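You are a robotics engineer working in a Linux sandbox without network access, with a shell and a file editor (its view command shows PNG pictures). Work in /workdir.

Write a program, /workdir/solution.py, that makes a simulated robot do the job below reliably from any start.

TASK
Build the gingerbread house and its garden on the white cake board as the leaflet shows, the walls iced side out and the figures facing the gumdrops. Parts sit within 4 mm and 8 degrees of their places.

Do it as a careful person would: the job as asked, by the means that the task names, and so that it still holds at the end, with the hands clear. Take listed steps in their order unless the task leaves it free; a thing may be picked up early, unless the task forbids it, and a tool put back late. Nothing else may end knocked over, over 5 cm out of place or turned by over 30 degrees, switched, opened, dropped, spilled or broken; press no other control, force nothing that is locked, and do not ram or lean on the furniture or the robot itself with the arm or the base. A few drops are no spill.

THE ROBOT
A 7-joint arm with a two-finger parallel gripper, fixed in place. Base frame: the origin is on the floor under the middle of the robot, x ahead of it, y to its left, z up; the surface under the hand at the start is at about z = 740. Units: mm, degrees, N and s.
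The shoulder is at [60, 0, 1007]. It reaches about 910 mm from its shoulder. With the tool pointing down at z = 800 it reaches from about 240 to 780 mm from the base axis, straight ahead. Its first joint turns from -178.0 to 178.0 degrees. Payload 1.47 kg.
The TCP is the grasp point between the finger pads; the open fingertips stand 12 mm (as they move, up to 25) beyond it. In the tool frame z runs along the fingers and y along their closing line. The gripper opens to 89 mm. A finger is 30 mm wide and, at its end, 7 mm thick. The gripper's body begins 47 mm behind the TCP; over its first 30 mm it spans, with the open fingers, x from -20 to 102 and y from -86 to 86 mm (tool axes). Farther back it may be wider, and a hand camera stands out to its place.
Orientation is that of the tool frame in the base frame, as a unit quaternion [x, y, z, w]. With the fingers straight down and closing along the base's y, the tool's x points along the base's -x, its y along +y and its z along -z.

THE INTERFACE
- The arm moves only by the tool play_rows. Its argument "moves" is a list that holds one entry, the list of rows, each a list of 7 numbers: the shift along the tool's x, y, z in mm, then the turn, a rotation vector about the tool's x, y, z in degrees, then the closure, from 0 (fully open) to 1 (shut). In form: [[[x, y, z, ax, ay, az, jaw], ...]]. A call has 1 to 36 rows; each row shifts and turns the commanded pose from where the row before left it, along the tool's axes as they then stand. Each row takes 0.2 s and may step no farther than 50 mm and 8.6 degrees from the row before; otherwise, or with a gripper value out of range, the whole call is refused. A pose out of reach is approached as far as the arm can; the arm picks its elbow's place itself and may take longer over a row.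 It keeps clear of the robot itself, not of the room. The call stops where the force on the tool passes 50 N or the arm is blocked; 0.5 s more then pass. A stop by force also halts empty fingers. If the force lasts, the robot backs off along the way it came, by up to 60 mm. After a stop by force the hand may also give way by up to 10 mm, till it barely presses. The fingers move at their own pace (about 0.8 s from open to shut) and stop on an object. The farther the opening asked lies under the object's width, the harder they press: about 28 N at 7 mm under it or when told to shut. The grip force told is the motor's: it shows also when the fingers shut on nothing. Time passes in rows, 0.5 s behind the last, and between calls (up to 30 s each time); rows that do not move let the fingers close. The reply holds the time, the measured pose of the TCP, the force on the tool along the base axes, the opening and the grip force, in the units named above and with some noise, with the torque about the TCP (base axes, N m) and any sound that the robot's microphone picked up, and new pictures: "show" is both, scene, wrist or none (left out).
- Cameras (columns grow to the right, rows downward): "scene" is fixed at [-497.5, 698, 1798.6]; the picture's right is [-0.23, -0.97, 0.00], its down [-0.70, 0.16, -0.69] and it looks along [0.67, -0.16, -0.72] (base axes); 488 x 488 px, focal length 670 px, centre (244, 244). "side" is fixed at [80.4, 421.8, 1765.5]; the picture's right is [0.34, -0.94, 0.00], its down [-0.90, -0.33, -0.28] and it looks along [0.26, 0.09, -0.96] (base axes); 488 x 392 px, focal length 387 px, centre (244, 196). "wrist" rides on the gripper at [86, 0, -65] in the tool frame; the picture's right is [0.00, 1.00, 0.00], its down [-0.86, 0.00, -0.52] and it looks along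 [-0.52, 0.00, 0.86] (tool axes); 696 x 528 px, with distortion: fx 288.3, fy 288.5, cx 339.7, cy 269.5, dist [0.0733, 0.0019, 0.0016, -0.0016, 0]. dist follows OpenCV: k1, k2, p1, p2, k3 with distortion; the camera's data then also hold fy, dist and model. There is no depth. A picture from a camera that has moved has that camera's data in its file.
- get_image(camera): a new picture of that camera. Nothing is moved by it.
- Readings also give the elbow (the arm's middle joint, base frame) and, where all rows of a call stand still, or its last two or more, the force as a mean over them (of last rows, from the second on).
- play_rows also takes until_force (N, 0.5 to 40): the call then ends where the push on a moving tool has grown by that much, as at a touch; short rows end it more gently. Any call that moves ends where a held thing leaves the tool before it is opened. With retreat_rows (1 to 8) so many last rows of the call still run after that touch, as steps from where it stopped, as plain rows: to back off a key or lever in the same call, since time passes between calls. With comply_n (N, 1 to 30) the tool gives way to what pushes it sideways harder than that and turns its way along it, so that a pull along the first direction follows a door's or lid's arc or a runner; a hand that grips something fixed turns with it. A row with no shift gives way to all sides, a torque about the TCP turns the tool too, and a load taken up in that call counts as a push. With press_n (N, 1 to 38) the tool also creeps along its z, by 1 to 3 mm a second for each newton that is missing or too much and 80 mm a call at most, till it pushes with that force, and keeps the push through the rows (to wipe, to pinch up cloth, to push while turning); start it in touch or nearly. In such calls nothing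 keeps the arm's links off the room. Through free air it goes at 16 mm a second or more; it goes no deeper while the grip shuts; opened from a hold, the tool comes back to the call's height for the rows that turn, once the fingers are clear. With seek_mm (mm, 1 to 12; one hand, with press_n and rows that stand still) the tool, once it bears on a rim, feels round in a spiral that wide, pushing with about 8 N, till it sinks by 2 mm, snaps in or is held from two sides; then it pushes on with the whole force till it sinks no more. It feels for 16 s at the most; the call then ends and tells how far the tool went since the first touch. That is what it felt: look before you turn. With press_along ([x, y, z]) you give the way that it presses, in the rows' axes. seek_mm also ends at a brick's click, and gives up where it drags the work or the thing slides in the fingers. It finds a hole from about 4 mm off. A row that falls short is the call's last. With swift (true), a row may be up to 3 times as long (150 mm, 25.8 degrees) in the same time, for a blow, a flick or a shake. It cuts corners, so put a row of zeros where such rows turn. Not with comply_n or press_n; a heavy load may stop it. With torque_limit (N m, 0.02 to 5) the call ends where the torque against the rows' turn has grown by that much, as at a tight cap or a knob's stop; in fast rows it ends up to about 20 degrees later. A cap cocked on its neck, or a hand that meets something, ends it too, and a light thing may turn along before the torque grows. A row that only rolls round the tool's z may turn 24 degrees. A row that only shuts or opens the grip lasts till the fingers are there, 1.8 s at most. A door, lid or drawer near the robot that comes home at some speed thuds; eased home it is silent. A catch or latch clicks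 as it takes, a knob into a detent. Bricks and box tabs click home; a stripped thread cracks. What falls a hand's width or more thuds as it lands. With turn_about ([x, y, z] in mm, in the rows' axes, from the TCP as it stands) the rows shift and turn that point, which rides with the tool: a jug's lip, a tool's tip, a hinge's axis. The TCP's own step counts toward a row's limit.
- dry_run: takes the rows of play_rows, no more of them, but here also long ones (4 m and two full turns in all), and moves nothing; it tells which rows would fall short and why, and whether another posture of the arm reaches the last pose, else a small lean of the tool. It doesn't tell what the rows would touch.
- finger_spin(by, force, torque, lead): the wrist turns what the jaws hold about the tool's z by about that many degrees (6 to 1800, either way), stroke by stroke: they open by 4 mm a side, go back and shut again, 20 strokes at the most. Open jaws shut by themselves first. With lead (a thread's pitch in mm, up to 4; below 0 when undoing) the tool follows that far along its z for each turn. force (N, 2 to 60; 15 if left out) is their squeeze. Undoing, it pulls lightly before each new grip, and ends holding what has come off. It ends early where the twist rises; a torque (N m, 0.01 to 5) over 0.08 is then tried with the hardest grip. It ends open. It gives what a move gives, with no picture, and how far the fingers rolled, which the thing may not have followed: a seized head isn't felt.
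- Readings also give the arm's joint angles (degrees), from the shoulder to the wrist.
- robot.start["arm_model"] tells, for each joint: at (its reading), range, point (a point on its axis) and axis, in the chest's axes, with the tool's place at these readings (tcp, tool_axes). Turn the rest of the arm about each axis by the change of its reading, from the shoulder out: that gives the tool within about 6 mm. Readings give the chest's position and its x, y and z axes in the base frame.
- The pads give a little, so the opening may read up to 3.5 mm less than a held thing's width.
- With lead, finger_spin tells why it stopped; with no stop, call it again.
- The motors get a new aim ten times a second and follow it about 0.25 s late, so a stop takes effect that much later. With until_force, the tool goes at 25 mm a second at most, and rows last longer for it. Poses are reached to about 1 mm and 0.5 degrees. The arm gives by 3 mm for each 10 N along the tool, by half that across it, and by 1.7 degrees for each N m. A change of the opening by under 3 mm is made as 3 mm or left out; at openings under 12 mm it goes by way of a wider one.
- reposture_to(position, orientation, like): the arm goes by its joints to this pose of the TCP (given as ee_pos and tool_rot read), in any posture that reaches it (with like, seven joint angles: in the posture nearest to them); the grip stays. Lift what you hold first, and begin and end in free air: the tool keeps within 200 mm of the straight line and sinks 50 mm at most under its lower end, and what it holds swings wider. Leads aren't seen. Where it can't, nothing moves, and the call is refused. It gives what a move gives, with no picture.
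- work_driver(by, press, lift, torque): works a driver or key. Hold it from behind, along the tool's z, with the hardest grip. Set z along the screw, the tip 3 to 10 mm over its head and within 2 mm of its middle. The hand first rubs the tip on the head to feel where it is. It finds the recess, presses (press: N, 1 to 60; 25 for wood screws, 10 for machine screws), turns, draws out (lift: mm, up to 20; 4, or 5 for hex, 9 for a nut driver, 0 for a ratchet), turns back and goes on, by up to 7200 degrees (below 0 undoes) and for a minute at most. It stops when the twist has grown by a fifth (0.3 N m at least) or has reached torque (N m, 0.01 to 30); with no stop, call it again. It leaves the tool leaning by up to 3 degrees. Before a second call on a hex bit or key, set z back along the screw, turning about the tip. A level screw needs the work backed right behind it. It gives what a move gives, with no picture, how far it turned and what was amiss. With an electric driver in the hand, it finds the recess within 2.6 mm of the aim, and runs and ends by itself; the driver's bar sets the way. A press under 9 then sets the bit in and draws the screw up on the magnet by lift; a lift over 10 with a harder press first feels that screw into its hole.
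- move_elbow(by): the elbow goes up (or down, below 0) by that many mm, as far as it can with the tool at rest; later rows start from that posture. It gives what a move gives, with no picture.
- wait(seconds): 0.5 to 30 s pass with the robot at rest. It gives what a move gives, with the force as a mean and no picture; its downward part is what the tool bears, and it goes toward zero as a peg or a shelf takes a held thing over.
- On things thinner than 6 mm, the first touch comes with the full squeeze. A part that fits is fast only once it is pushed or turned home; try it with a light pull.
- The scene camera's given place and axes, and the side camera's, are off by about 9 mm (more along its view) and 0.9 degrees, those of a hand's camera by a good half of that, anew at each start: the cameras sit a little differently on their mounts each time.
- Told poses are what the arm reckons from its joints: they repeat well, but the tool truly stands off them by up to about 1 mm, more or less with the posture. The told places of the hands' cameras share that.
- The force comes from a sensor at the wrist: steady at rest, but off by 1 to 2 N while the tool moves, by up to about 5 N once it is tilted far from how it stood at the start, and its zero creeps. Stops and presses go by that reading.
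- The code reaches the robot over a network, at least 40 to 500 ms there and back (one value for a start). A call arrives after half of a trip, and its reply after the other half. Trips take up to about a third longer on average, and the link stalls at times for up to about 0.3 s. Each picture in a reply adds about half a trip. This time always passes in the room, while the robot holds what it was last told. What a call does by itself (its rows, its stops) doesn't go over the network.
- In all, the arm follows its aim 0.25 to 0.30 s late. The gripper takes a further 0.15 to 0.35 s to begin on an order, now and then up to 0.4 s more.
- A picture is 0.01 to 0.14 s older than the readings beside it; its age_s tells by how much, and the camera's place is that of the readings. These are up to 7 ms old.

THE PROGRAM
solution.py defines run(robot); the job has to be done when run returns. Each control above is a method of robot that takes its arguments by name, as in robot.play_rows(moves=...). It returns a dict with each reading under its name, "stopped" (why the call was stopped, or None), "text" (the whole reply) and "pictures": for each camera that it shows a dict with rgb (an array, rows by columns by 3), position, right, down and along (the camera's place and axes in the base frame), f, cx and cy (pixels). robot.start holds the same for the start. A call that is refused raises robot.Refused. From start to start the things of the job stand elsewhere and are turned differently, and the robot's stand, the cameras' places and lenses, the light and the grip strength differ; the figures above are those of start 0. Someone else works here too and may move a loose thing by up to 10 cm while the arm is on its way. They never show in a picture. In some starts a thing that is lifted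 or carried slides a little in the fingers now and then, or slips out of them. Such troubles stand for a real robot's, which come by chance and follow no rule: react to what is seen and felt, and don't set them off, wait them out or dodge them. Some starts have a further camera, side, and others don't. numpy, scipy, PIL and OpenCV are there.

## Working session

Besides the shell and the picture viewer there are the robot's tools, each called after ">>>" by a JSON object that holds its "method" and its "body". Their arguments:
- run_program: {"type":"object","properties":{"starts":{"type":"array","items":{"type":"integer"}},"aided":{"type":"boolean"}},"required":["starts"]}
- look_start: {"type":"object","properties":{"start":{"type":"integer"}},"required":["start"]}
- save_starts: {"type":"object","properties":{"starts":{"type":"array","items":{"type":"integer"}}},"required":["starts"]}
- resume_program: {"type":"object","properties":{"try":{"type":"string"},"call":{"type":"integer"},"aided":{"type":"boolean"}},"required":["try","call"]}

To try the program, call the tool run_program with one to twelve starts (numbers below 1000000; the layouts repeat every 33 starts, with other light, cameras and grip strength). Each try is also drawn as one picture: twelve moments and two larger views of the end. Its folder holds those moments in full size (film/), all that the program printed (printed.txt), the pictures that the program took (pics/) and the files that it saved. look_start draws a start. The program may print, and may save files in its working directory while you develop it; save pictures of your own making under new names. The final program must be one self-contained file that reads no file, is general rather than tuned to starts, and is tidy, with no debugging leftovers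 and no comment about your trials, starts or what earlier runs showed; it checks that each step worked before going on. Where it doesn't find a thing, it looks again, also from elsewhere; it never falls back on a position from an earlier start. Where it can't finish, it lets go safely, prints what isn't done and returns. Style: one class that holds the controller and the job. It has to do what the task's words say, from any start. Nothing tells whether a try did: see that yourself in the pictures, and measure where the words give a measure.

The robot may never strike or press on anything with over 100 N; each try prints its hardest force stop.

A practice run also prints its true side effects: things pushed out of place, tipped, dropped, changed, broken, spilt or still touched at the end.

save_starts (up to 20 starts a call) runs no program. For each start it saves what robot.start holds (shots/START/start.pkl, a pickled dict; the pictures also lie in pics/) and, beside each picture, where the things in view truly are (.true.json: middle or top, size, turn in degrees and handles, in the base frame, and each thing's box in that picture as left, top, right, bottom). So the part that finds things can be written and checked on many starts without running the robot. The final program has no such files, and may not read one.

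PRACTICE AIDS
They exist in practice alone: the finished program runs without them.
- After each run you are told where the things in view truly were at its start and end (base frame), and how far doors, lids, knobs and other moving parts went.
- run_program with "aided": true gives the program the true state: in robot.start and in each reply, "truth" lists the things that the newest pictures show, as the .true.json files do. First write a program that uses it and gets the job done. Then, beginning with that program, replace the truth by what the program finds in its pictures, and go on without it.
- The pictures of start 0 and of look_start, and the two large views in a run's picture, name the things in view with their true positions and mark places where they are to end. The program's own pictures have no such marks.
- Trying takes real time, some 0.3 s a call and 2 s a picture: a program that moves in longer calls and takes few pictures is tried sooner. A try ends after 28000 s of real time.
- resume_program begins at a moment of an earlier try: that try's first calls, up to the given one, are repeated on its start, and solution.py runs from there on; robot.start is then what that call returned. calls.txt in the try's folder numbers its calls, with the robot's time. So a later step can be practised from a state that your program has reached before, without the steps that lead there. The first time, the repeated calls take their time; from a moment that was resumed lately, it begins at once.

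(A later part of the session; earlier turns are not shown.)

>>> {"method": "run_program", "body": {"starts": [106,157,80,81,82,83,84,85,87,88,89,90]}}

```text
start 106: the program ran to its end; ended at 1035 s after 447 calls; force stops 0; side effects: none; picture: runs/031_start106/film.png
truly, at the start (base frame, mm): slotted cake board middle [348.0, 445.0, 748.0], turned -48.0 degrees; back gable middle [200.0, 783.0, 804.0], turned -45.0 degrees; door gable middle [151.0, 733.0, 804.0], turned -45.0 degrees; gingerbread wall middle [86.0, 699.0, 779.0], turned -45.0 degrees; gingerbread wall middle [176.0, 609.0, 779.0], turned -45.0 degrees; gingerbread tree middle [295.0, 688.0, 786.0], turned -45.0 degrees; gingerbread tree middle [245.0, 639.0, 786.0], turned -45.0 degrees; gingerbread man middle [120.0, 573.0, 779.0], turned -45.0 degrees; gingerbread snowman middle [50.0, 643.0, 780.0], turned -45.0 degrees; roof slab middle [638.0, 351.0, 767.0], turned -51.0 degrees; roof slab middle [569.0, 294.0, 767.0], turned -51.0 degrees; long candy stick middle [512.0, 248.0, 768.0], turned 39.0 degrees; short candy stick middle [734.0, 255.0, 775.0], turned 129.0 degrees; short candy stick middle [697.0, 225.0, 775.0], turned 129.0 degrees; short candy stick middle [660.0, 194.0, 775.0], turned 129.0 degrees; short candy stick middle [622.0, 164.0, 775.0], turned 129.0 degrees
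truly, at the end (base frame, mm): slotted cake board middle [348.0, 445.0, 748.0], turned -48.0 degrees; back gable middle [415.0, 505.0, 804.0], turned 132.0 degrees; door gable middle [340.0, 438.0, 804.0], turned -48.0 degrees; gingerbread wall middle [412.0, 433.0, 779.0], turned 42.0 degrees; gingerbread wall middle [343.0, 510.0, 779.0], turned -138.0 degrees; gingerbread tree middle [436.0, 385.0, 786.0], turned -48.0 degrees; gingerbread tree middle [298.0, 537.0, 786.0], turned -48.0 degrees; gingerbread man middle [250.0, 479.0, 779.0], turned -48.0 degrees; gingerbread snowman middle [372.0, 343.0, 780.0], turned -48.0 degrees; roof slab middle [351.0, 501.0, 844.0], turned -138.0 degrees; roof slab middle [404.0, 442.0, 844.0], turned 42.0 degrees; long candy stick middle [378.0, 472.0, 869.0], turned -48.0 degrees; short candy stick middle [334.0, 383.0, 776.0], turned 132.0 degrees; short candy stick middle [285.0, 437.0, 776.0], turned -138.0 degrees; short candy stick middle [488.0, 422.0, 776.0], turned 87.0 degrees; short candy stick middle [339.0, 585.0, 776.0], turned 72.0 degrees
The house and its garden are built.
cpu 48 calls 447 shots 145

start 157: the program ran to its end; ended at 1499 s after 549 calls; force stops 0; side effects: none; picture: runs/031_start157/film.png
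truly, at the start (base frame, mm): slotted cake board middle [410.0, 382.0, 748.0], turned -45.0 degrees; back gable middle [235.0, 677.0, 804.0], turned -45.0 degrees; door gable middle [186.0, 627.0, 804.0], turned -45.0 degrees; gingerbread wall middle [121.0, 593.0, 779.0], turned -45.0 degrees; gingerbread wall middle [211.0, 503.0, 779.0], turned -45.0 degrees; gingerbread tree middle [330.0, 582.0, 786.0], turned -45.0 degrees; gingerbread tree middle [281.0, 532.0, 786.0], turned -45.0 degrees; gingerbread man middle [156.0, 467.0, 779.0], turned -45.0 degrees; gingerbread snowman middle [85.0, 537.0, 780.0], turned -45.0 degrees; roof slab middle [638.0, 256.0, 767.0], turned -45.0 degrees; roof slab middle [574.0, 192.0, 767.0], turned -45.0 degrees; long candy stick middle [523.0, 141.0, 768.0], turned 45.0 degrees; short candy stick middle [742.0, 170.0, 775.0], turned 135.0 degrees; short candy stick middle [709.0, 136.0, 775.0], turned 135.0 degrees; short candy stick middle [675.0, 102.0, 775.0], turned 135.0 degrees; short candy stick middle [641.0, 68.0, 775.0], turned 135.0 degrees
truly, at the end (base frame, mm): slotted cake board middle [410.0, 382.0, 748.0], turned -45.0 degrees; back gable middle [474.0, 446.0, 804.0], turned 135.0 degrees; door gable middle [402.0, 375.0, 804.0], turned -45.0 degrees; gingerbread wall middle [476.0, 375.0, 779.0], turned 45.0 degrees; gingerbread wall middle [401.0, 445.0, 779.0], turned -135.0 degrees; gingerbread tree middle [500.0, 327.0, 786.0], turned -45.0 degrees; gingerbread tree middle [355.0, 472.0, 786.0], turned -45.0 degrees; gingerbread man middle [310.0, 411.0, 779.0], turned -45.0 degrees; gingerbread snowman middle [439.0, 282.0, 780.0], turned -45.0 degrees; roof slab middle [466.0, 382.0,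 844.0], turned 45.0 degrees; roof slab middle [409.0, 438.0, 844.0], turned -135.0 degrees; long candy stick middle [438.0, 410.0, 869.0], turned 135.0 degrees; short candy stick middle [399.0, 320.0, 776.0], turned 120.0 degrees; short candy stick middle [348.0, 370.0, 776.0], turned 148.0 degrees; short candy stick middle [550.0, 366.0, 776.0], turned 105.0 degrees; short candy stick middle [395.0, 522.0, 776.0], turned -180.0 degrees
Not done: green gumdrop. Last trouble: the hand can't get at it.
cpu 281 calls 548 shots 262

start 80: the program ran to its end; ended at 1027 s after 412 calls; force stops 0; side effects: none; picture: runs/031_start80/film.png
truly, at the start (base frame, mm): slotted cake board middle [375.0, 346.0, 748.0], turned -45.0 degrees; back gable middle [200.0, 641.0, 804.0], turned -45.0 degrees; door gable middle [151.0, 592.0, 804.0], turned -45.0 degrees; gingerbread wall middle [86.0, 558.0, 779.0], turned -45.0 degrees; gingerbread wall middle [176.0, 467.0, 779.0], turned -45.0 degrees; gingerbread tree middle [295.0, 547.0, 786.0], turned -45.0 degrees; gingerbread tree middle [245.0, 497.0, 786.0], turned -45.0 degrees; gingerbread man middle [120.0, 431.0, 779.0], turned -45.0 degrees; gingerbread snowman middle [50.0, 502.0, 780.0], turned -45.0 degrees; roof slab middle [589.0, 226.0, 767.0], turned -40.0 degrees; roof slab middle [532.0, 157.0, 767.0], turned -40.0 degrees; long candy stick middle [485.0, 100.0, 768.0], turned 50.0 degrees; short candy stick middle [701.0, 150.0, 775.0], turned 140.0 degrees; short candy stick middle [671.0, 113.0, 775.0], turned 140.0 degrees; short candy stick middle [640.0, 76.0, 775.0], turned 140.0 degrees; short candy stick middle [610.0, 39.0, 775.0], turned 140.0 degrees
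truly, at the end (base frame, mm): slotted cake board middle [375.0, 346.0, 748.0], turned -45.0 degrees; back gable middle [439.0, 410.0, 804.0], turned 135.0 degrees; door gable middle [368.0, 339.0, 804.0], turned -45.0 degrees; gingerbread wall middle [439.0, 338.0, 779.0], turned 45.0 degrees; gingerbread wall middle [366.0, 411.0, 779.0], turned -135.0 degrees; gingerbread tree middle [465.0, 291.0, 786.0], turned -45.0 degrees; gingerbread tree middle [320.0, 437.0, 786.0], turned -45.0 degrees; gingerbread man middle [275.0, 376.0, 779.0], turned -45.0 degrees; gingerbread snowman middle [405.0, 246.0, 780.0], turned -45.0 degrees; roof slab middle [431.0, 346.0, 844.0], turned 45.0 degrees; roof slab middle [375.0, 403.0, 844.0], turned -135.0 degrees; long candy stick middle [403.0, 374.0, 869.0], turned -45.0 degrees; short candy stick middle [363.0, 284.0, 776.0], turned 90.0 degrees; short candy stick middle [313.0, 335.0, 776.0], turned 135.0 degrees; short candy stick middle [515.0, 331.0, 776.0], turned 150.0 degrees; short candy stick middle [359.0, 487.0, 776.0], turned -180.0 degrees
The house and its garden are built.
cpu 43 calls 408 shots 128

start 81: the program ran to its end; ended at 1045 s after 465 calls; force stops 0; side effects: none; picture: runs/031_start81/film.png
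truly, at the start (base frame, mm): slotted cake board middle [510.0, 80.0, 748.0], turned -90.0 degrees; back gable middle [595.0, 412.0, 804.0], turned -90.0 degrees; door gable middle [525.0, 412.0, 804.0], turned -90.0 degrees; gingerbread wall middle [455.0, 434.0, 779.0], turned -90.0 degrees; gingerbread wall middle [455.0, 306.0, 779.0], turned -90.0 degrees; gingerbread tree middle [595.0, 278.0, 786.0], turned -90.0 degrees; gingerbread tree middle [525.0, 278.0, 786.0], turned -90.0 degrees; gingerbread man middle [390.0, 320.0, 779.0], turned -90.0 degrees; gingerbread snowman middle [390.0, 420.0, 780.0], turned -90.0 degrees; roof slab middle [582.0, -170.0, 767.0], turned -90.0 degrees; roof slab middle [492.0, -170.0, 767.0], turned -90.0 degrees; long candy stick middle [419.0, -170.0, 768.0], turned 0.0 degrees; short candy stick middle [595.0, -305.0, 775.0], turned 90.0 degrees; short candy stick middle [547.0, -305.0, 775.0], turned 90.0 degrees; short candy stick middle [499.0, -305.0, 775.0], turned 90.0 degrees; short candy stick middle [451.0, -305.0, 775.0], turned 90.0 degrees
truly, at the end (base frame, mm): slotted cake board middle [510.0, 80.0, 748.0], turned -90.0 degrees; back gable middle [600.0, 81.0, 804.0], turned 90.0 degrees; door gable middle [500.0, 81.0, 804.0], turned -90.0 degrees; gingerbread wall middle [551.0, 29.0, 779.0], turned 0.0 degrees; gingerbread wall middle [550.0, 131.0, 779.0], turned 180.0 degrees; gingerbread tree middle [535.0, -22.0, 786.0], turned -90.0 degrees; gingerbread tree middle [534.0, 183.0, 786.0], turned -90.0 degrees; gingerbread man middle [460.0, 172.0, 779.0], turned -90.0 degrees; gingerbread snowman middle [460.0, -11.0, 780.0], turned -90.0 degrees; roof slab middle [549.0, 41.0, 844.0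], turned 0.0 degrees; roof slab middle [549.0, 121.0, 844.0], turned 180.0 degrees; long candy stick middle [550.0, 81.0, 869.0], turned 90.0 degrees; short candy stick middle [457.0, 44.0, 776.0], turned 30.0 degrees; short candy stick middle [458.0, 116.0, 776.0], turned 89.0 degrees; short candy stick middle [599.0, -29.0, 776.0], turned 135.0 degrees; short candy stick middle [597.0, 190.0, 776.0], turned 75.0 degrees
The house and its garden are built.
cpu 45 calls 463 shots 140

start 82: the program ran to its end; ended at 1063 s after 465 calls; force stops 0; side effects: none; picture: runs/031_start82/film.png
truly, at the start (base frame, mm): slotted cake board middle [410.0, 311.0, 748.0], turned -45.0 degrees; back gable middle [235.0, 606.0, 804.0], turned -45.0 degrees; door gable middle [186.0, 556.0, 804.0], turned -45.0 degrees; gingerbread wall middle [121.0, 523.0, 779.0], turned -45.0 degrees; gingerbread wall middle [211.0, 432.0, 779.0], turned -45.0 degrees; gingerbread tree middle [330.0, 511.0, 786.0], turned -45.0 degrees; gingerbread tree middle [281.0, 462.0, 786.0], turned -45.0 degrees; gingerbread man middle [156.0, 396.0, 779.0], turned -45.0 degrees; gingerbread snowman middle [85.0, 467.0, 780.0], turned -45.0 degrees; roof slab middle [638.0, 179.0, 767.0], turned -49.0 degrees; roof slab middle [570.0, 121.0, 767.0], turned -49.0 degrees; long candy stick middle [515.0, 73.0, 768.0], turned 41.0 degrees; short candy stick middle [736.0, 86.0, 775.0], turned 131.0 degrees; short candy stick middle [700.0, 54.0, 775.0], turned 131.0 degrees; short candy stick middle [664.0, 23.0, 775.0], turned 131.0 degrees; short candy stick middle [627.0, -8.0, 775.0], turned 131.0 degrees
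truly, at the end (base frame, mm): slotted cake board middle [410.0, 311.0, 748.0], turned -45.0 degrees; back gable middle [474.0, 375.0, 804.0], turned 135.0 degrees; door gable middle [402.0, 304.0, 804.0], turned -45.0 degrees; gingerbread wall middle [475.0, 304.0, 779.0], turned 45.0 degrees; gingerbread wall middle [402.0, 376.0, 779.0], turned -135.0 degrees; gingerbread tree middle [501.0, 256.0, 786.0], turned -45.0 degrees; gingerbread tree middle [356.0, 402.0, 786.0], turned -45.0 degrees; gingerbread man middle [310.0, 340.0, 779.0], turned -45.0 degrees; gingerbread snowman middle [439.0, 211.0, 780.0], turned -45.0 degrees; roof slab middle [467.0, 312.0, 844.0], turned 45.0 degrees; roof slab middle [410.0, 368.0, 844.0], turned -135.0 degrees; long candy stick middle [438.0, 340.0, 869.0], turned 135.0 degrees; short candy stick middle [399.0, 249.0, 776.0], turned 90.0 degrees; short candy stick middle [348.0, 300.0, 776.0], turned 122.0 degrees; short candy stick middle [551.0, 296.0, 776.0], turned 150.0 degrees; short candy stick middle [395.0, 451.0, 776.0], turned -178.0 degrees
The house and its garden are built.
cpu 49 calls 461 shots 146

start 83: the program ran to its end; ended at 1112 s after 455 calls; force stops 0; side effects: none; picture: runs/031_start83/film.png
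truly, at the start (base frame, mm): slotted cake board middle [410.0, 311.0, 748.0], turned -45.0 degrees; back gable middle [228.0, 606.0, 804.0], turned -44.0 degrees; door gable middle [179.0, 555.0, 804.0], turned -44.0 degrees; gingerbread wall middle [115.0, 520.0, 779.0], turned -44.0 degrees; gingerbread wall middle [207.0, 431.0, 779.0], turned -44.0 degrees; gingerbread tree middle [324.0, 513.0, 786.0], turned -44.0 degrees; gingerbread tree middle [276.0, 463.0, 786.0], turned -44.0 degrees; gingerbread man middle [152.0, 394.0, 779.0], turned -44.0 degrees; gingerbread snowman middle [80.0, 463.0, 780.0], turned -44.0 degrees; roof slab middle [645.0, 207.0, 767.0], turned -45.0 degrees; roof slab middle [581.0, 144.0, 767.0], turned -45.0 degrees; long candy stick middle [529.0, 93.0, 768.0], turned 45.0 degrees; short candy stick middle [749.0, 120.0, 775.0], turned 135.0 degrees; short candy stick middle [715.0, 86.0, 775.0], turned 135.0 degrees; short candy stick middle [680.0, 53.0, 775.0], turned 135.0 degrees; short candy stick middle [646.0, 19.0, 775.0], turned 135.0 degrees
truly, at the end (base frame, mm): slotted cake board middle [410.0, 311.0, 748.0], turned -45.0 degrees; back gable middle [474.0, 375.0, 804.0], turned 135.0 degrees; door gable middle [403.0, 305.0, 804.0], turned -45.0 degrees; gingerbread wall middle [475.0, 303.0, 779.0], turned 45.0 degrees; gingerbread wall middle [402.0, 376.0, 779.0], turned -135.0 degrees; gingerbread tree middle [500.0, 256.0, 786.0], turned -45.0 degrees; gingerbread tree middle [356.0, 401.0, 786.0], turned -45.0 degrees; gingerbread man middle [310.0, 341.0, 779.0], turned -45.0 degrees; gingerbread snowman middle [439.0, 211.0, 780.0], turned -45.0 degrees; roof slab middle [467.0, 311.0, 844.0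], turned 45.0 degrees; roof slab middle [411.0, 369.0, 844.0], turned -135.0 degrees; long candy stick middle [439.0, 340.0, 869.0], turned 134.0 degrees; short candy stick middle [399.0, 249.0, 776.0], turned 121.0 degrees; short candy stick middle [348.0, 300.0, 776.0], turned 135.0 degrees; short candy stick middle [551.0, 295.0, 776.0], turned 120.0 degrees; short candy stick middle [395.0, 451.0, 776.0], turned -180.0 degrees
The house and its garden are built.
cpu 45 calls 449 shots 137

start 84: the program ran to its end; ended at 1043 s after 492 calls; force stops 0; side effects: none; picture: runs/031_start84/film.png
truly, at the start (base frame, mm): slotted cake board middle [375.0, 488.0, 748.0], turned -45.0 degrees; back gable middle [200.0, 783.0, 804.0], turned -45.0 degrees; door gable middle [151.0, 733.0, 804.0], turned -45.0 degrees; gingerbread wall middle [86.0, 699.0, 779.0], turned -45.0 degrees; gingerbread wall middle [176.0, 609.0, 779.0], turned -45.0 degrees; gingerbread tree middle [295.0, 688.0, 786.0], turned -45.0 degrees; gingerbread tree middle [245.0, 639.0, 786.0], turned -45.0 degrees; gingerbread man middle [120.0, 573.0, 779.0], turned -45.0 degrees; gingerbread snowman middle [49.0, 643.0, 780.0], turned -45.0 degrees; roof slab middle [632.0, 355.0, 767.0], turned 127.0 degrees; roof slab middle [539.0, 298.0, 767.0], turned -45.0 degrees; long candy stick middle [487.0, 247.0, 768.0], turned 45.0 degrees; short candy stick middle [707.0, 276.0, 775.0], turned 135.0 degrees; short candy stick middle [673.0, 242.0, 775.0], turned 135.0 degrees; short candy stick middle [639.0, 208.0, 775.0], turned 135.0 degrees; short candy stick middle [605.0, 174.0, 775.0], turned 135.0 degrees
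truly, at the end (base frame, mm): slotted cake board middle [375.0, 488.0, 748.0], turned -45.0 degrees; back gable middle [439.0, 552.0, 804.0], turned 135.0 degrees; door gable middle [368.0, 480.0, 804.0], turned -45.0 degrees; gingerbread wall middle [440.0, 480.0, 779.0], turned 45.0 degrees; gingerbread wall middle [367.0, 552.0, 779.0], turned -135.0 degrees; gingerbread tree middle [465.0, 433.0, 786.0], turned -45.0 degrees; gingerbread tree middle [320.0, 578.0, 786.0], turned -45.0 degrees; gingerbread man middle [275.0, 517.0, 779.0], turned -45.0 degrees; gingerbread snowman middle [404.0, 388.0, 780.0], turned -45.0 degrees; roof slab middle [375.0, 545.0, 844.0], turned -135.0 degrees; roof slab middle [431.0, 488.0, 844.0], turned 45.0 degrees; long candy stick middle [403.0, 516.0, 869.0], turned -45.0 degrees; short candy stick middle [363.0, 426.0, 776.0], turned 105.0 degrees; short candy stick middle [313.0, 476.0, 776.0], turned 150.0 degrees; short candy stick middle [515.0, 472.0, 776.0], turned 165.0 degrees; short candy stick middle [360.0, 627.0, 776.0], turned -120.0 degrees
The house and its garden are built.
cpu 47 calls 489 shots 150

start 85: the program ran to its end; ended at 1423 s after 551 calls; force stops 0; side effects: none; picture: runs/031_start85/film.png
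truly, at the start (base frame, mm): slotted cake board middle [433.0, 132.0, 748.0], turned -90.0 degrees; back gable middle [545.0, 462.0, 804.0], turned -90.0 degrees; door gable middle [475.0, 462.0, 804.0], turned -90.0 degrees; gingerbread wall middle [405.0, 484.0, 779.0], turned -90.0 degrees; gingerbread wall middle [405.0, 356.0, 779.0], turned -90.0 degrees; gingerbread tree middle [545.0, 328.0, 786.0], turned -90.0 degrees; gingerbread tree middle [475.0, 328.0, 786.0], turned -90.0 degrees; gingerbread man middle [340.0, 370.0, 779.0], turned -90.0 degrees; gingerbread snowman middle [340.0, 470.0, 780.0], turned -90.0 degrees; roof slab middle [507.0, -108.0, 767.0], turned -87.0 degrees; roof slab middle [417.0, -113.0, 767.0], turned -87.0 degrees; long candy stick middle [344.0, -118.0, 768.0], turned 3.0 degrees; short candy stick middle [528.0, -242.0, 775.0], turned 93.0 degrees; short candy stick middle [480.0, -245.0, 775.0], turned 93.0 degrees; short candy stick middle [432.0, -247.0, 775.0], turned 93.0 degrees; short candy stick middle [384.0, -250.0, 775.0], turned 93.0 degrees
truly, at the end (base frame, mm): slotted cake board middle [433.0, 132.0, 748.0], turned -90.0 degrees; back gable middle [523.0, 133.0, 804.0], turned 90.0 degrees; door gable middle [423.0, 133.0, 804.0], turned -90.0 degrees; gingerbread wall middle [473.0, 81.0, 779.0], turned 0.0 degrees; gingerbread wall middle [473.0, 183.0, 779.0], turned -180.0 degrees; gingerbread tree middle [458.0, 30.0, 786.0], turned -90.0 degrees; gingerbread tree middle [458.0, 235.0, 786.0], turned -90.0 degrees; gingerbread man middle [383.0, 224.0, 779.0], turned -90.0 degrees; gingerbread snowman middle [383.0, 41.0, 780.0], turned -90.0 degrees; roof slab middle [474.0, 173.0, 844.0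], turned 180.0 degrees; roof slab middle [473.0, 93.0, 844.0], turned 0.0 degrees; long candy stick middle [474.0, 133.0, 869.0], turned 90.0 degrees; short candy stick middle [381.0, 96.0, 776.0], turned 30.0 degrees; short candy stick middle [382.0, 168.0, 776.0], turned -105.0 degrees; short candy stick middle [522.0, 23.0, 776.0], turned 137.0 degrees; short candy stick middle [521.0, 242.0, 776.0], turned 75.0 degrees
The house and its garden are built.
cpu 49 calls 543 shots 149

start 87: the program ran to its end; ended at 974 s after 445 calls; force stops 0; side effects: none; picture: runs/031_start87/film.png
truly, at the start (base frame, mm): slotted cake board middle [510.0, 80.0, 748.0], turned -90.0 degrees; back gable middle [595.0, 412.0, 804.0], turned -90.0 degrees; door gable middle [525.0, 412.0, 804.0], turned -90.0 degrees; gingerbread wall middle [455.0, 434.0, 779.0], turned -90.0 degrees; gingerbread wall middle [455.0, 306.0, 779.0], turned -90.0 degrees; gingerbread tree middle [595.0, 278.0, 786.0], turned -90.0 degrees; gingerbread tree middle [525.0, 278.0, 786.0], turned -90.0 degrees; gingerbread man middle [390.0, 320.0, 779.0], turned -90.0 degrees; gingerbread snowman middle [390.0, 420.0, 780.0], turned -90.0 degrees; roof slab middle [577.0, -190.0, 767.0], turned -98.0 degrees; roof slab middle [488.0, -177.0, 767.0], turned -98.0 degrees; long candy stick middle [416.0, -166.0, 768.0], turned -8.0 degrees; short candy stick middle [570.0, -326.0, 775.0], turned 82.0 degrees; short candy stick middle [523.0, -319.0, 775.0], turned 82.0 degrees; short candy stick middle [475.0, -312.0, 775.0], turned 82.0 degrees; short candy stick middle [428.0, -305.0, 775.0], turned 82.0 degrees
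truly, at the end (base frame, mm): slotted cake board middle [510.0, 80.0, 748.0], turned -90.0 degrees; back gable middle [600.0, 80.0, 804.0], turned 90.0 degrees; door gable middle [500.0, 81.0, 804.0], turned -90.0 degrees; gingerbread wall middle [550.0, 29.0, 779.0], turned 0.0 degrees; gingerbread wall middle [550.0, 132.0, 779.0], turned 180.0 degrees; gingerbread tree middle [535.0, -22.0, 786.0], turned -90.0 degrees; gingerbread tree middle [535.0, 183.0, 786.0], turned -90.0 degrees; gingerbread man middle [460.0, 172.0, 779.0], turned -90.0 degrees; gingerbread snowman middle [460.0, -11.0, 780.0], turned -90.0 degrees; roof slab middle [550.0, 41.0, 844.0], turned 0.0 degrees; roof slab middle [550.0, 121.0, 844.0], turned 180.0 degrees; long candy stick middle [551.0, 81.0, 869.0], turned 90.0 degrees; short candy stick middle [458.0, 44.0, 776.0], turned 14.0 degrees; short candy stick middle [458.0, 116.0, 776.0], turned 75.0 degrees; short candy stick middle [598.0, -29.0, 776.0], turned 120.0 degrees; short candy stick middle [598.0, 190.0, 776.0], turned 60.0 degrees
The house and its garden are built.
cpu 42 calls 440 shots 127

start 88: the program ran to its end; ended at 1131 s after 472 calls; force stops 0; side effects: none; picture: runs/031_start88/film.png
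truly, at the start (base frame, mm): slotted cake board middle [510.0, 80.0, 748.0], turned -90.0 degrees; back gable middle [595.0, 412.0, 804.0], turned -90.0 degrees; door gable middle [525.0, 412.0, 804.0], turned -90.0 degrees; gingerbread wall middle [455.0, 434.0, 779.0], turned -90.0 degrees; gingerbread wall middle [455.0, 306.0, 779.0], turned -90.0 degrees; gingerbread tree middle [595.0, 278.0, 786.0], turned -90.0 degrees; gingerbread tree middle [525.0, 278.0, 786.0], turned -90.0 degrees; gingerbread man middle [390.0, 320.0, 779.0], turned -90.0 degrees; gingerbread snowman middle [390.0, 420.0, 780.0], turned -90.0 degrees; roof slab middle [595.0, -201.0, 767.0], turned 93.0 degrees; roof slab middle [492.0, -170.0, 767.0], turned -87.0 degrees; long candy stick middle [419.0, -174.0, 768.0], turned 3.0 degrees; short candy stick middle [602.0, -300.0, 775.0], turned 93.0 degrees; short candy stick middle [554.0, -302.0, 775.0], turned 93.0 degrees; short candy stick middle [506.0, -305.0, 775.0], turned 93.0 degrees; short candy stick middle [458.0, -307.0, 775.0], turned 93.0 degrees
truly, at the end (base frame, mm): slotted cake board middle [510.0, 80.0, 748.0], turned -90.0 degrees; back gable middle [600.0, 81.0, 804.0], turned 90.0 degrees; door gable middle [499.0, 80.0, 804.0], turned -90.0 degrees; gingerbread wall middle [550.0, 29.0, 779.0], turned 0.0 degrees; gingerbread wall middle [549.0, 131.0, 779.0], turned 180.0 degrees; gingerbread tree middle [535.0, -22.0, 786.0], turned -90.0 degrees; gingerbread tree middle [535.0, 183.0, 786.0], turned -90.0 degrees; gingerbread man middle [459.0, 172.0, 779.0], turned -90.0 degrees; gingerbread snowman middle [460.0, -11.0, 780.0], turned -90.0 degrees; roof slab middle [550.0, 40.0, 844.0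], turned 0.0 degrees; roof slab middle [550.0, 120.0, 844.0], turned -180.0 degrees; long candy stick middle [550.0, 81.0, 869.0], turned 90.0 degrees; short candy stick middle [458.0, 45.0, 776.0], turned 31.0 degrees; short candy stick middle [458.0, 116.0, 776.0], turned 90.0 degrees; short candy stick middle [597.0, -30.0, 776.0], turned 120.0 degrees; short candy stick middle [598.0, 190.0, 776.0], turned 76.0 degrees
The house and its garden are built.
cpu 44 calls 465 shots 137

start 89: the program ran to its end; ended at 1240 s after 561 calls; force stops 0; side effects: none; picture: runs/031_start89/film.png
truly, at the start (base frame, mm): slotted cake board middle [560.0, 130.0, 748.0], turned -90.0 degrees; back gable middle [645.0, 462.0, 804.0], turned -90.0 degrees; door gable middle [575.0, 462.0, 804.0], turned -90.0 degrees; gingerbread wall middle [505.0, 484.0, 779.0], turned -90.0 degrees; gingerbread wall middle [505.0, 356.0, 779.0], turned -90.0 degrees; gingerbread tree middle [645.0, 328.0, 786.0], turned -90.0 degrees; gingerbread tree middle [575.0, 328.0, 786.0], turned -90.0 degrees; gingerbread man middle [440.0, 370.0, 779.0], turned -90.0 degrees; gingerbread snowman middle [440.0, 470.0, 780.0], turned -90.0 degrees; roof slab middle [632.0, -123.0, 767.0], turned -89.0 degrees; roof slab middle [542.0, -124.0, 767.0], turned -89.0 degrees; long candy stick middle [470.0, -125.0, 768.0], turned 1.0 degrees; short candy stick middle [648.0, -258.0, 775.0], turned 91.0 degrees; short candy stick middle [600.0, -258.0, 775.0], turned 91.0 degrees; short candy stick middle [552.0, -259.0, 775.0], turned 91.0 degrees; short candy stick middle [504.0, -260.0, 775.0], turned 91.0 degrees
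truly, at the end (base frame, mm): slotted cake board middle [560.0, 130.0, 748.0], turned -90.0 degrees; back gable middle [650.0, 130.0, 804.0], turned 90.0 degrees; door gable middle [550.0, 131.0, 804.0], turned -90.0 degrees; gingerbread wall middle [599.0, 79.0, 779.0], turned 0.0 degrees; gingerbread wall middle [601.0, 182.0, 779.0], turned 180.0 degrees; gingerbread tree middle [584.0, 28.0, 786.0], turned -90.0 degrees; gingerbread tree middle [585.0, 233.0, 786.0], turned -90.0 degrees; gingerbread man middle [509.0, 222.0, 779.0], turned -90.0 degrees; gingerbread snowman middle [510.0, 39.0, 780.0], turned -90.0 degrees; roof slab middle [600.0, 90.0, 844.0], turned 0.0 degrees; roof slab middle [599.0, 170.0, 844.0], turned 180.0 degrees; long candy stick middle [599.0, 130.0, 869.0], turned 90.0 degrees; short candy stick middle [508.0, 94.0, 776.0], turned 30.0 degrees; short candy stick middle [508.0, 166.0, 776.0], turned 90.0 degrees; short candy stick middle [648.0, 20.0, 776.0], turned 150.0 degrees; short candy stick middle [648.0, 240.0, 776.0], turned 60.0 degrees
The house and its garden are built.
cpu 48 calls 561 shots 158

start 90: the program ran to its end; ended at 1150 s after 504 calls; force stops 0; side effects: none; picture: runs/031_start90/film.png
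truly, at the start (base frame, mm): slotted cake board middle [431.0, 401.0, 748.0], turned -46.0 degrees; back gable middle [271.0, 712.0, 804.0], turned -45.0 degrees; door gable middle [221.0, 663.0, 804.0], turned -45.0 degrees; gingerbread wall middle [156.0, 629.0, 779.0], turned -45.0 degrees; gingerbread wall middle [247.0, 538.0, 779.0], turned -45.0 degrees; gingerbread tree middle [366.0, 617.0, 786.0], turned -45.0 degrees; gingerbread tree middle [316.0, 568.0, 786.0], turned -45.0 degrees; gingerbread man middle [191.0, 502.0, 779.0], turned -45.0 degrees; gingerbread snowman middle [120.0, 573.0, 780.0], turned -45.0 degrees; roof slab middle [694.0, 278.0, 767.0], turned -45.0 degrees; roof slab middle [630.0, 215.0, 767.0], turned -45.0 degrees; long candy stick middle [578.0, 164.0, 768.0], turned 45.0 degrees; short candy stick middle [798.0, 191.0, 775.0], turned 135.0 degrees; short candy stick middle [764.0, 158.0, 775.0], turned 135.0 degrees; short candy stick middle [730.0, 124.0, 775.0], turned 135.0 degrees; short candy stick middle [695.0, 90.0, 775.0], turned 135.0 degrees
truly, at the end (base frame, mm): slotted cake board middle [431.0, 401.0, 748.0], turned -46.0 degrees; back gable middle [496.0, 464.0, 804.0], turned 134.0 degrees; door gable middle [424.0, 394.0, 804.0], turned -46.0 degrees; gingerbread wall middle [496.0, 392.0, 779.0], turned 44.0 degrees; gingerbread wall middle [425.0, 466.0, 779.0], turned -135.0 degrees; gingerbread tree middle [521.0, 345.0, 786.0], turned -46.0 degrees; gingerbread tree middle [378.0, 492.0, 786.0], turned -46.0 degrees; gingerbread man middle [332.0, 432.0, 779.0], turned -46.0 degrees; gingerbread snowman middle [459.0, 300.0, 780.0], turned -46.0 degrees; roof slab middle [488.0, 400.0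, 844.0], turned 44.0 degrees; roof slab middle [432.0, 458.0, 844.0], turned -136.0 degrees; long candy stick middle [460.0, 428.0, 869.0], turned 134.0 degrees; short candy stick middle [419.0, 338.0, 776.0], turned 179.0 degrees; short candy stick middle [369.0, 390.0, 776.0], turned 149.0 degrees; short candy stick middle [571.0, 383.0, 776.0], turned 179.0 degrees; short candy stick middle [418.0, 542.0, 776.0], turned 104.0 degrees
The house and its garden are built.
cpu 48 calls 502 shots 151
```

```bash
cd /workdir; cp -r src src_031; grep -E "LOST|ERROR|FIND|PULL|NUDGE|nudged|SAG|raised|leant|heard|squared|SLID" runs/031_*/log.txt | cut -c6-230 | head -70
```

```text
031_start106/log.txt:[112 290s] SLID
031_start106/log.txt:[315 740s] SLID
031_start106/log.txt:[423 980s] SLID
031_start157/log.txt:[55 152s] ERROR it does not go home ['  File "solution.py", line 1559, in deliver', '  File "solution.py", line 1513, in insert', '  File "solution.py", line 1443, in press_home']
031_start157/log.txt:[59 160s]   squared [ 0.2  -0.09  2.04] [24. 66.  0.]
031_start157/log.txt:[140 346s] LOST stopped in row 5: the held thing left the tool; the commanded pose is now the measured one ['stopped in row 5: the held thing left the tool; the commanded pose is now the measured one'] 19
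031_start157/log.txt:[140 346s] ERROR it slipped out of the fingers ['  File "solution.py", line 652, in route', '  File "solution.py", line 618, in move', '  File "solution.py", line 599, in play']
031_start157/log.txt:[140 346s] FIND left roof slab
031_start157/log.txt:[348 807s] SLID
031_start157/log.txt:[358 827s]   PULL [ 14.15 -14.13   0.  ]
031_start157/log.txt:[377 876s] SLID
031_start157/log.txt:[386 896s]   NUDGE [31.48 31.46 -0.  ] [ -9.84 -18.68  33.07] 24.81 0.29 1.12
031_start157/log.txt:[389 914s]   nudged [ 4.5   0.38 -0.47] stopped in row 4: the force on the tool changed by as much as was asked; the commanded pose now lies on the row's line, as far along as the tool got
031_start157/log.txt:[392 921s] FIND green gumdrop
031_start157/log.txt:[397 941s] FIND green gumdrop
031_start157/log.txt:[402 961s] FIND green gumdrop
031_start157/log.txt:[407 981s] FIND green gumdrop
031_start157/log.txt:[412 1002s] FIND green gumdrop
031_start157/log.txt:[417 1022s] FIND green gumdrop
031_start157/log.txt:[422 1043s] FIND green gumdrop
031_start157/log.txt:[462 1146s] FIND green gumdrop
031_start157/log.txt:[467 1166s] FIND green gumdrop
031_start157/log.txt:[472 1186s] FIND green gumdrop
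031_start157/log.txt:[477 1206s] FIND green gumdrop
031_start157/log.txt:[482 1226s] FIND green gumdrop
031_start157/log.txt:[487 1245s] FIND green gumdrop
031_start157/log.txt:[492 1266s] FIND green gumdrop
031_start157/log.txt:[497 1286s] FIND green gumdrop
031_start157/log.txt:[505 1323s] FIND green gumdrop
031_start157/log.txt:[510 1343s] FIND green gumdrop
031_start157/log.txt:[515 1364s] FIND green gumdrop
031_start157/log.txt:[520 1384s] FIND green gumdrop
031_start157/log.txt:[525 1404s] FIND green gumdrop
031_start157/log.txt:[530 1424s] FIND green gumdrop
031_start157/log.txt:[535 1444s] FIND green gumdrop
031_start157/log.txt:[540 1464s] FIND green gumdrop
031_start80/log.txt:[144 410s] SLID
031_start81/log.txt:[377 853s] SLID
031_start81/log.txt:[424 955s] SLID
031_start82/log.txt:[104 277s] SAG 71.87 [75.1, 52.5, -68.2, 97.8, 36.5, 67.0, -91.5]
031_start82/log.txt:[104 278s]   raised 4.97 [43.9, 29.9, -24.3, 99.8, -2.3, 58.4, -66.8] [-0.23  0.1  -0.16] []
031_start82/log.txt:[328 765s] SLID
031_start82/log.txt:[356 827s] SAG 84.16 [48.6, 75.2, -67.1, 74.0, 22.7, 53.5, 76.6]
031_start82/log.txt:[356 829s]   raised 6.26 [24.3, 53.9, -21.5, 72.5, -33.5, 57.0, 105.1] [ 0.29 -0.39  0.58] []
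031_start82/log.txt:[393 905s] SLID
031_start83/log.txt:[354 869s] SAG 99.53 [-64.3, 63.2, 66.8, 110.0, 4.6, 47.6, -103.3]
031_start83/log.txt:[354 871s]   raised 5.43 [-30.4, 36.3, 24.2, 106.4, 51.5, 64.5, -132.8] [0.5  0.1  0.72] []
031_start83/log.txt:[361 886s] SLID
031_start83/log.txt:[391 964s] SLID
031_start84/log.txt:[46 128s] SAG 66.45 [34.5, 65.6, 59.9, 81.7, -8.8, 32.0, -67.4]
031_start84/log.txt:[46 129s]   raised 5.85 [58.2, 48.5, 22.1, 78.9, 45.8, 40.5, -97.2] [0.72 0.34 0.45] []
031_start84/log.txt:[159 376s] SLID
031_start84/log.txt:[355 754s] SLID
031_start84/log.txt:[420 898s] SLID
031_start84/log.txt:[421 899s] SLID
031_start85/log.txt:[15 62s] SAG 69.45 [15.7, -57.8, -44.4, 153.4, -55.3, 68.0, 62.4]
031_start85/log.txt:[15 64s]   raised 4.35 [-21.5, -41.5, -16.1, 157.0, -26.0, 47.5, 39.7] [0.02 0.35 0.46] []
031_start85/log.txt:[37 133s] SAG 73.64 [79.8, -54.7, -49.8, 154.0, -56.1, 73.6, -86.2]
031_start85/log.txt:[37 135s]   raised 4.64 [41.7, -36.2, -19.3, 157.5, -30.2, 52.3, -107.2] [-0.37  0.26 -0.49] []
031_start85/log.txt:[182 529s] SLID
031_start85/log.txt:[360 945s] ERROR it does not go in ['  File "solution.py", line 1559, in deliver', '  File "solution.py", line 1507, in insert', '  File "solution.py", line 1488, in feel_in']
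031_start85/log.txt:[364 958s]   squared [-0.27 -0.2  -1.5 ] [100. -26.   0.]
031_start85/log.txt:[377 982s] ERROR it does not go in ['  File "solution.py", line 1559, in deliver', '  File "solution.py", line 1507, in insert', '  File "solution.py", line 1488, in feel_in']
031_start85/log.txt:[381 994s]   squared [-0.98 -1.13  0.18] [ -50. -116.    0.]
031_start85/log.txt:[458 1190s] SLID
031_start85/log.txt:[485 1261s]   PULL [  1.2  -19.96  -0.  ]
031_start87/log.txt:[238 531s] SLID
031_start88/log.txt:[330 793s] SAG 84.56 [102.0, -46.5, -72.6, 144.9, -66.8, 66.0, -78.5]
031_start88/log.txt:[330 795s]   raised 3.36 [60.5, -15.3, -37.7, 148.9, -34.8, 39.2, -100.3] [-0.24  0.71  0.12] []
031_start88/log.txt:[414 997s] SAG 52.37 [19.6, 48.7, -54.1, 114.7, -6.6, 5.8, 67.4]
```

View /workdir/runs/031_start157/film.png

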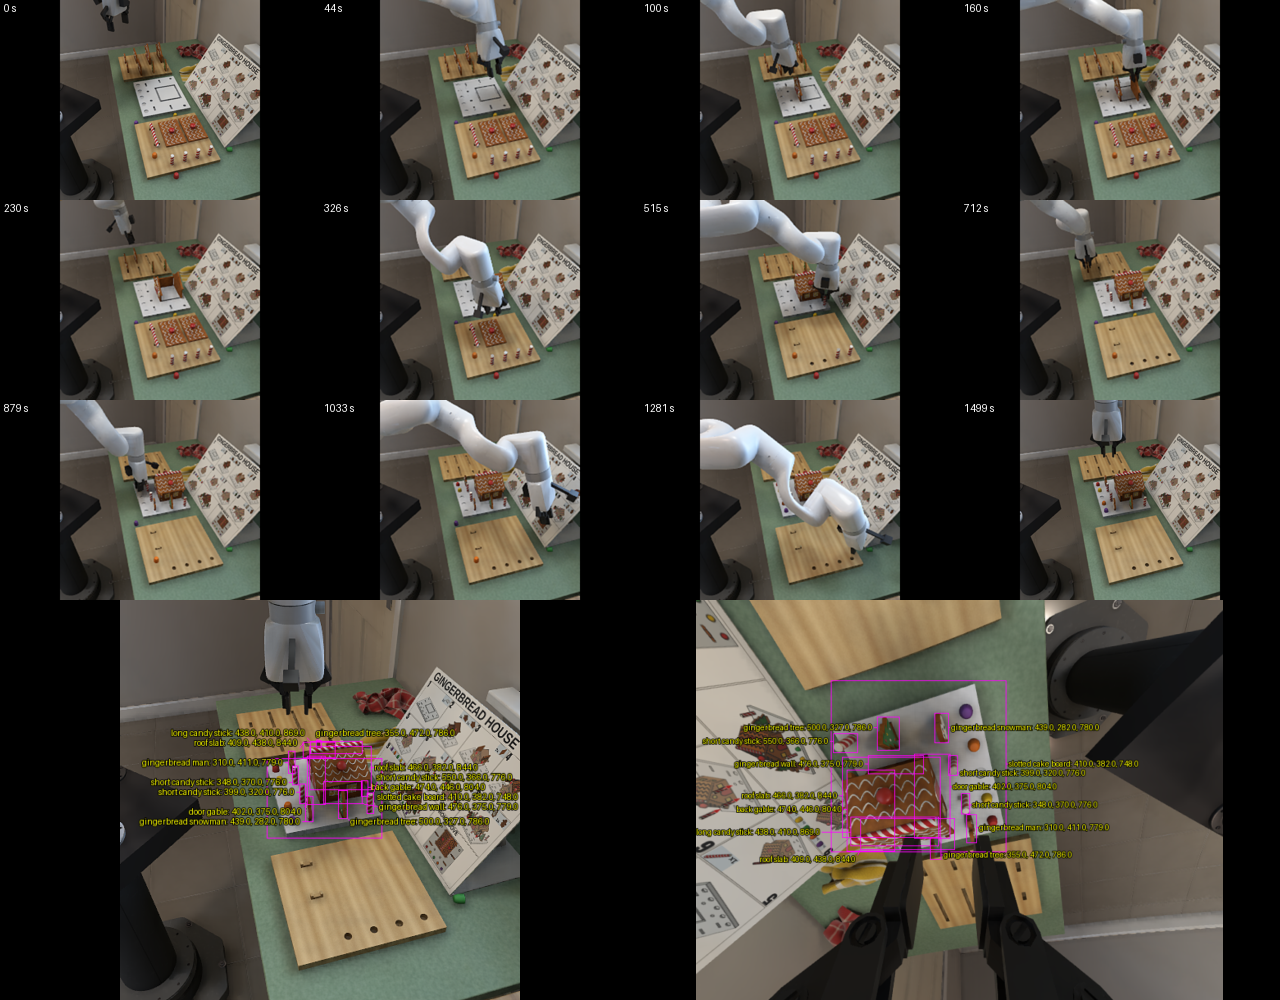

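```bash
cd /workdir && awk -F'[][ ]' '$2>=382 && $2<=397' runs/031_start157/log.txt | cut -c1-220; echo; head -32 runs/030_start124/log.txt | cut -c1-220; cat show.py | head -40; cat rep.py; cat t44.py
```

```text
[384 888s]   refresh board [ 0.08 -0.05  0.17] [-0.   -0.01  0.  ] 0.89
[384 888s]   tight yellow gumdrop [-0.15  0.26 -1.12] [ 0.34 -0.23 -0.  ] 0.83 loose 0.86
[384 888s]   CHECK yellow gumdrop [-0.15  0.26 -1.12] [ 0.34 -0.23 -0.  ] 0.83
[384 888s] == green gumdrop 0
[386 896s]   gumdrop green gumdrop [379.31 170.39  -7.17] axis [-0.24 -0.97 -0.03] 0.84 next 0.65
[386 896s]   grasp green gumdrop 56.57 side 105.0 tilt 45.0 span 632.92 room 3.11 [-11.     0.    21.46] 44.0
[386 896s]   grasp green gumdrop 57.49 side 105.0 tilt 45.0 span 624.34 room 1.5 [-11.     0.    21.46] 44.0
[386 896s]   NUDGE [31.48 31.46 -0.  ] [ -9.84 -18.68  33.07] 24.81 0.29 1.12
[389 914s]   nudged [ 4.5   0.38 -0.47] stopped in row 4: the force on the tool changed by as much as was asked; the commanded pose now lies on the row's line, as far along as the tool got
[390 916s] == green gumdrop 1
[392 921s]   gumdrop green gumdrop [379.99 171.03  -7.04] axis [-0.25 -0.96 -0.08] 0.87 next 0.72
[392 921s] FIND green gumdrop
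[393 931s]   spots green gumdrop [(0.76, array([380., 171.,  -6.]))]
[395 935s]   gumdrop green gumdrop [379.86 170.81  -6.9 ] axis [-0.25 -0.97 -0.01] 0.81 next 0.59
[395 935s] == green gumdrop 2
[397 941s]   gumdrop green gumdrop [379.67 170.98  -6.57] axis [-0.27 -0.96 -0.04] 0.76 next 0.64
[397 941s] FIND green gumdrop

[0 876s] == green gumdrop 0
[2 884s]   gumdrop green gumdrop [379.53 170.19  -6.89] axis [-0.25 -0.97 -0.03] 0.88 next 0.69
[2 884s]   grasp green gumdrop 34.22 side 89.99 tilt 45.0 span 610.35 room 1.23 [-8.   -0.   21.46] 22.93
[2 884s]   grasp green gumdrop 57.36 side 105.0 tilt 45.0 span 623.91 room 1.27 [-8.   -0.   21.46] 44.0
[2 884s]   NUDGE [31.47 31.47 -0.  ] [ -9.91 -18.77  32.82] 24.81 0.29 1.18
[5 904s]   nudged [43.91 -0.71 -0.08] None
[6 906s] == green gumdrop 1
[8 913s]   gumdrop green gumdrop [403.63 199.94  -7.23] axis [-0.38 -0.93 -0.03] 0.89 next 0.66
[8 913s]   grasp green gumdrop 58.87 side 105.0 tilt 45.0 span 632.19 room 2.21 [-11.     0.    21.46] 44.0
[9 917s]   measure green gumdrop [836.98 237.48 748.96] [-0.01  0.07 -0.01] [-0.27 -0.81  0.  ] 0.87 (0.844619825964994, 46)
[11 922s]   down [ 0.07 -0.05  0.09] None [0.5, 0.4, 1.2]
[13 924s]   grip 16.2 23.2 15.1
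[14 926s]   lifted 15.0 [0.6, 0.4, 1.0]
[14 926s]   place green gumdrop tray side -165.0 tilt 0.0 room 8.92 lean 56.55 768.53
[14 926s] tight way -3.19 8.04
[15 931s]   hold 0.64 [-0.03 -0.32 -0.03] [0.04 0.01 0.03] loose 0.76 [-1.13 -0.34  0.19] [0.06 2.07 0.04] 14.9
[15 931s]   refresh tray [0.8  0.62 0.08] [ 0.   -0.01 -0.03] 0.96
[18 937s]   laid [-0.17 -0.21 -0.02] STOP [0.9, -0.1, 0.7]
[20 940s] == green gumdrop 2
[22 949s]   gumdrop green gumdrop [286.18 -36.34   9.04] axis [ 0.87 -0.49 -0.1 ] 0.71 next 0.51
[22 949s]   refresh tray [-0.42 -0.86 -0.08] [ 0.   -0.01  0.02] 0.96
[22 949s]   grasp green gumdrop 28.34 side 150.44 tilt 60.0 span 537.65 room 2.2 [-10.     0.    21.46] 19.91
[23 954s]   measure green gumdrop [586.65 153.47 765.28] [-0.01 -0.14 -0.02] [ 0.74 -0.48  0.  ] 0.76 (0.8795571860613731, 46)
[25 959s]   down [0.08 0.48 0.07] None [0.8, 0.0, 1.7]
[27 961s]   grip 16.2 18.4 4.2
[28 963s]   lifted 4.4 [0.8, 0.5, 1.5]
[28 963s]   place green gumdrop tray side 150.0 tilt 10.0 room 4.31 lean 25.36 768.44
[29 966s]   hold 0.57 [-0.06  0.07 -0.06] [-0.01 -0.02 -0.01] loose 0.62 [-0.23  0.08  0.18] [-0.01 -0.52 -0.02] 4.1
[29 966s]   refresh tray [-0.24 -0.04 -0.24] [-0.    0.01  0.04] 0.94
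[32 972s]   laid [ 0.08  0.06 -0.21] STOP [0.8, -0.2, 0.6]
[34 976s] == green gumdrop 3
[36 982s]   gumdrop green gumdrop [276.27 -31.63   9.8 ] axis [0.02 0.01 1.  ] 0.68 next 0.59
"""show.py run name-filter [max] : draws the fits"""
import sys,pickle,glob,cv2,numpy as np
run=glob.glob(f'runs/{sys.argv[1]}*')[0]; d=pickle.load(open(run+'/dump.pkl','rb'))
flt=sys.argv[2].split(','); lo,hi=(map(int,sys.argv[3].split('-')) if len(sys.argv)>3 else (0,1e9)); S=int(sys.argv[4]) if len(sys.argv)>4 else 400
tiles=[]
for f in d['fits']:
    if not any(k in f['name'] for k in flt) or not lo<=f['call']<=hi: continue
    for v in f['views']:
        im=cv2.imread(sorted(glob.glob(f"{run}/pics/*_{v['camera']}.png"))[v['number']])
        if im is None: print('no',v['number']); continue
        m=v['model']; m=m[(m[:,0]>0)&(m[:,1]>0)&(m[:,0]<im.shape[1])&(m[:,1]<im.shape[0])]
        c=(m.min(0)+m.max(0))/2; h=max((m.max(0)-m.min(0)).max()/2*1.15,30); k=S/2/h
        M=np.array([[k,0,S/2-k*c[0]],[0,k,S/2-k*c[1]]]); t=cv2.warpAffine(im,M,(S,S),flags=cv2.INTER_CUBIC); t=(255*(t/255.)**.75).astype('u1')
        for pts,col in ((m,(255,255,0)),(v['pixels'],(255,0,255))):
            for p in (pts-c)*k+S/2: cv2.circle(t,(int(p[0]*8),int(p[1]*8)),6,col,-1,cv2.LINE_AA,3)
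        cv2.putText(t,f"{f['name']} c{f['call']} v{v['number']} {f['score']:.2f}",(3,14),0,.5,(0,255,255)); tiles.append(t)
print(len(tiles)); n=1600//S; tiles=tiles[:n*n]; tiles+=[tiles[0]*0]*(-len(tiles)%n)
cv2.imwrite('v/a.png',np.vstack([np.hstack(tiles[i:i+n]) for i in range(0,len(tiles),n)]))
"""offline replay helpers"""
import sys,json,glob
exec(''.join(open(f'src/{n}.py').read() for n in ('a_core','b_ctl','c_job','z_debug') if glob.glob(f'src/{n}.py')))
import dev
def replay(run):
    run=glob.glob(f'runs/{run}*')[0]; d=pickle.load(open(run+'/dump.pkl','rb'))
    st=pickle.load(open('shots/0/start.pkl','rb')); b=Builder(Record(start=st)); b.lens_error=d['lens_error']; b.gains=d['gains']
    P=sorted(glob.glob(run+'/pics/*_wrist.png')); meta={v['number']:v for f in d['fits'] for v in f['views'] if v['camera']=='wrist'}
    def view(k):
        p=json.load(open(P[k].replace('.png','.json'))); p['rgb']=cv2.imread(P[k])[...,::-1]
        v=b.view('wrist',p); v.number=k
        if k in meta: v.pose,v.tool,v.gap=meta[k]['pose'],meta[k]['tool'],meta[k]['gap']
        else: v.tool=v.told@inv(pose(86,0,-65,ry=-31.3)@pose(rz=90)); v.gap=88
        return v
    for t in b.things: b.put(t,d['things'].get(t.name))
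    if b.board.pose is not None: b.table=b.floor=b.board.pose[2,3]-16
    return b,d,view
def restore(b,d,name,k=0):
    st=[s for s in d['kept'] if s['what'][0]==name][k]
    for t in b.things: t.on=None
    for t,(T,on,done) in zip(b.things,st['things']): b.put(t,None if T is None else np.array(T))
    for t,(T,on,done) in zip(b.things,st['things']): t.on=on and getattr(b,on); t.done=done
    b.aim=np.array(st['aim']); b.gap=st['gap']; b.shoulder=np.array(st['shoulder']); b.table=b.floor=st['table']
    b.reply=dict(b.reply); b.reply['joint angles']=[0,0,0,0,0,0,-wrap(side_of(b.aim)-bearing(b.aim[:3,3]-b.shoulder))]
    return [t for t in b.things if t.name==name][0]
exec(open('rep.py').read())
Builder.log=lambda s,*a: print(*a) if 'NUDGE' in a[0] else None
b,d,view=replay('028_start91')
def mv(T,**k):
    b.tool=b.aim=T; return True
b.travel=b.move=mv
for k in (0,2):
    t=restore(b,d,'green gumdrop',k)
    if k==0: b.put(t,[f['T'] for f in d['fits'] if f['name']=='green gumdrop' and f['call']==411][-1])
    print(carry(inv(b.leaflet.pose),t.pose[:3,3]))
    t0=time.process_time(); print(b.nudge(t) or b.choose_grasp(t,2.5) is not None); print(time.process_time()-t0, carry(inv(b.leaflet.pose),t.pose[:3,3]))
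b,d,view=replay('028_start92'); b.travel=b.move=mv
print([s['what'] for s in d['kept']][-10:])
for k in (0,1):
    t=restore(b,d,'orange gumdrop',k)
    b.put(t,[f['T'] for f in d['fits'] if f['name']=='orange gumdrop' and f['call']==(375,381)[k]][-1])
    print(carry(inv(b.leaflet.pose),t.pose[:3,3]))
    t0=time.process_time(); print(b.nudge(t) or b.choose_grasp(t,2.5) is not None); print(time.process_time()-t0, carry(inv(b.leaflet.pose),t.pose[:3,3]))
```

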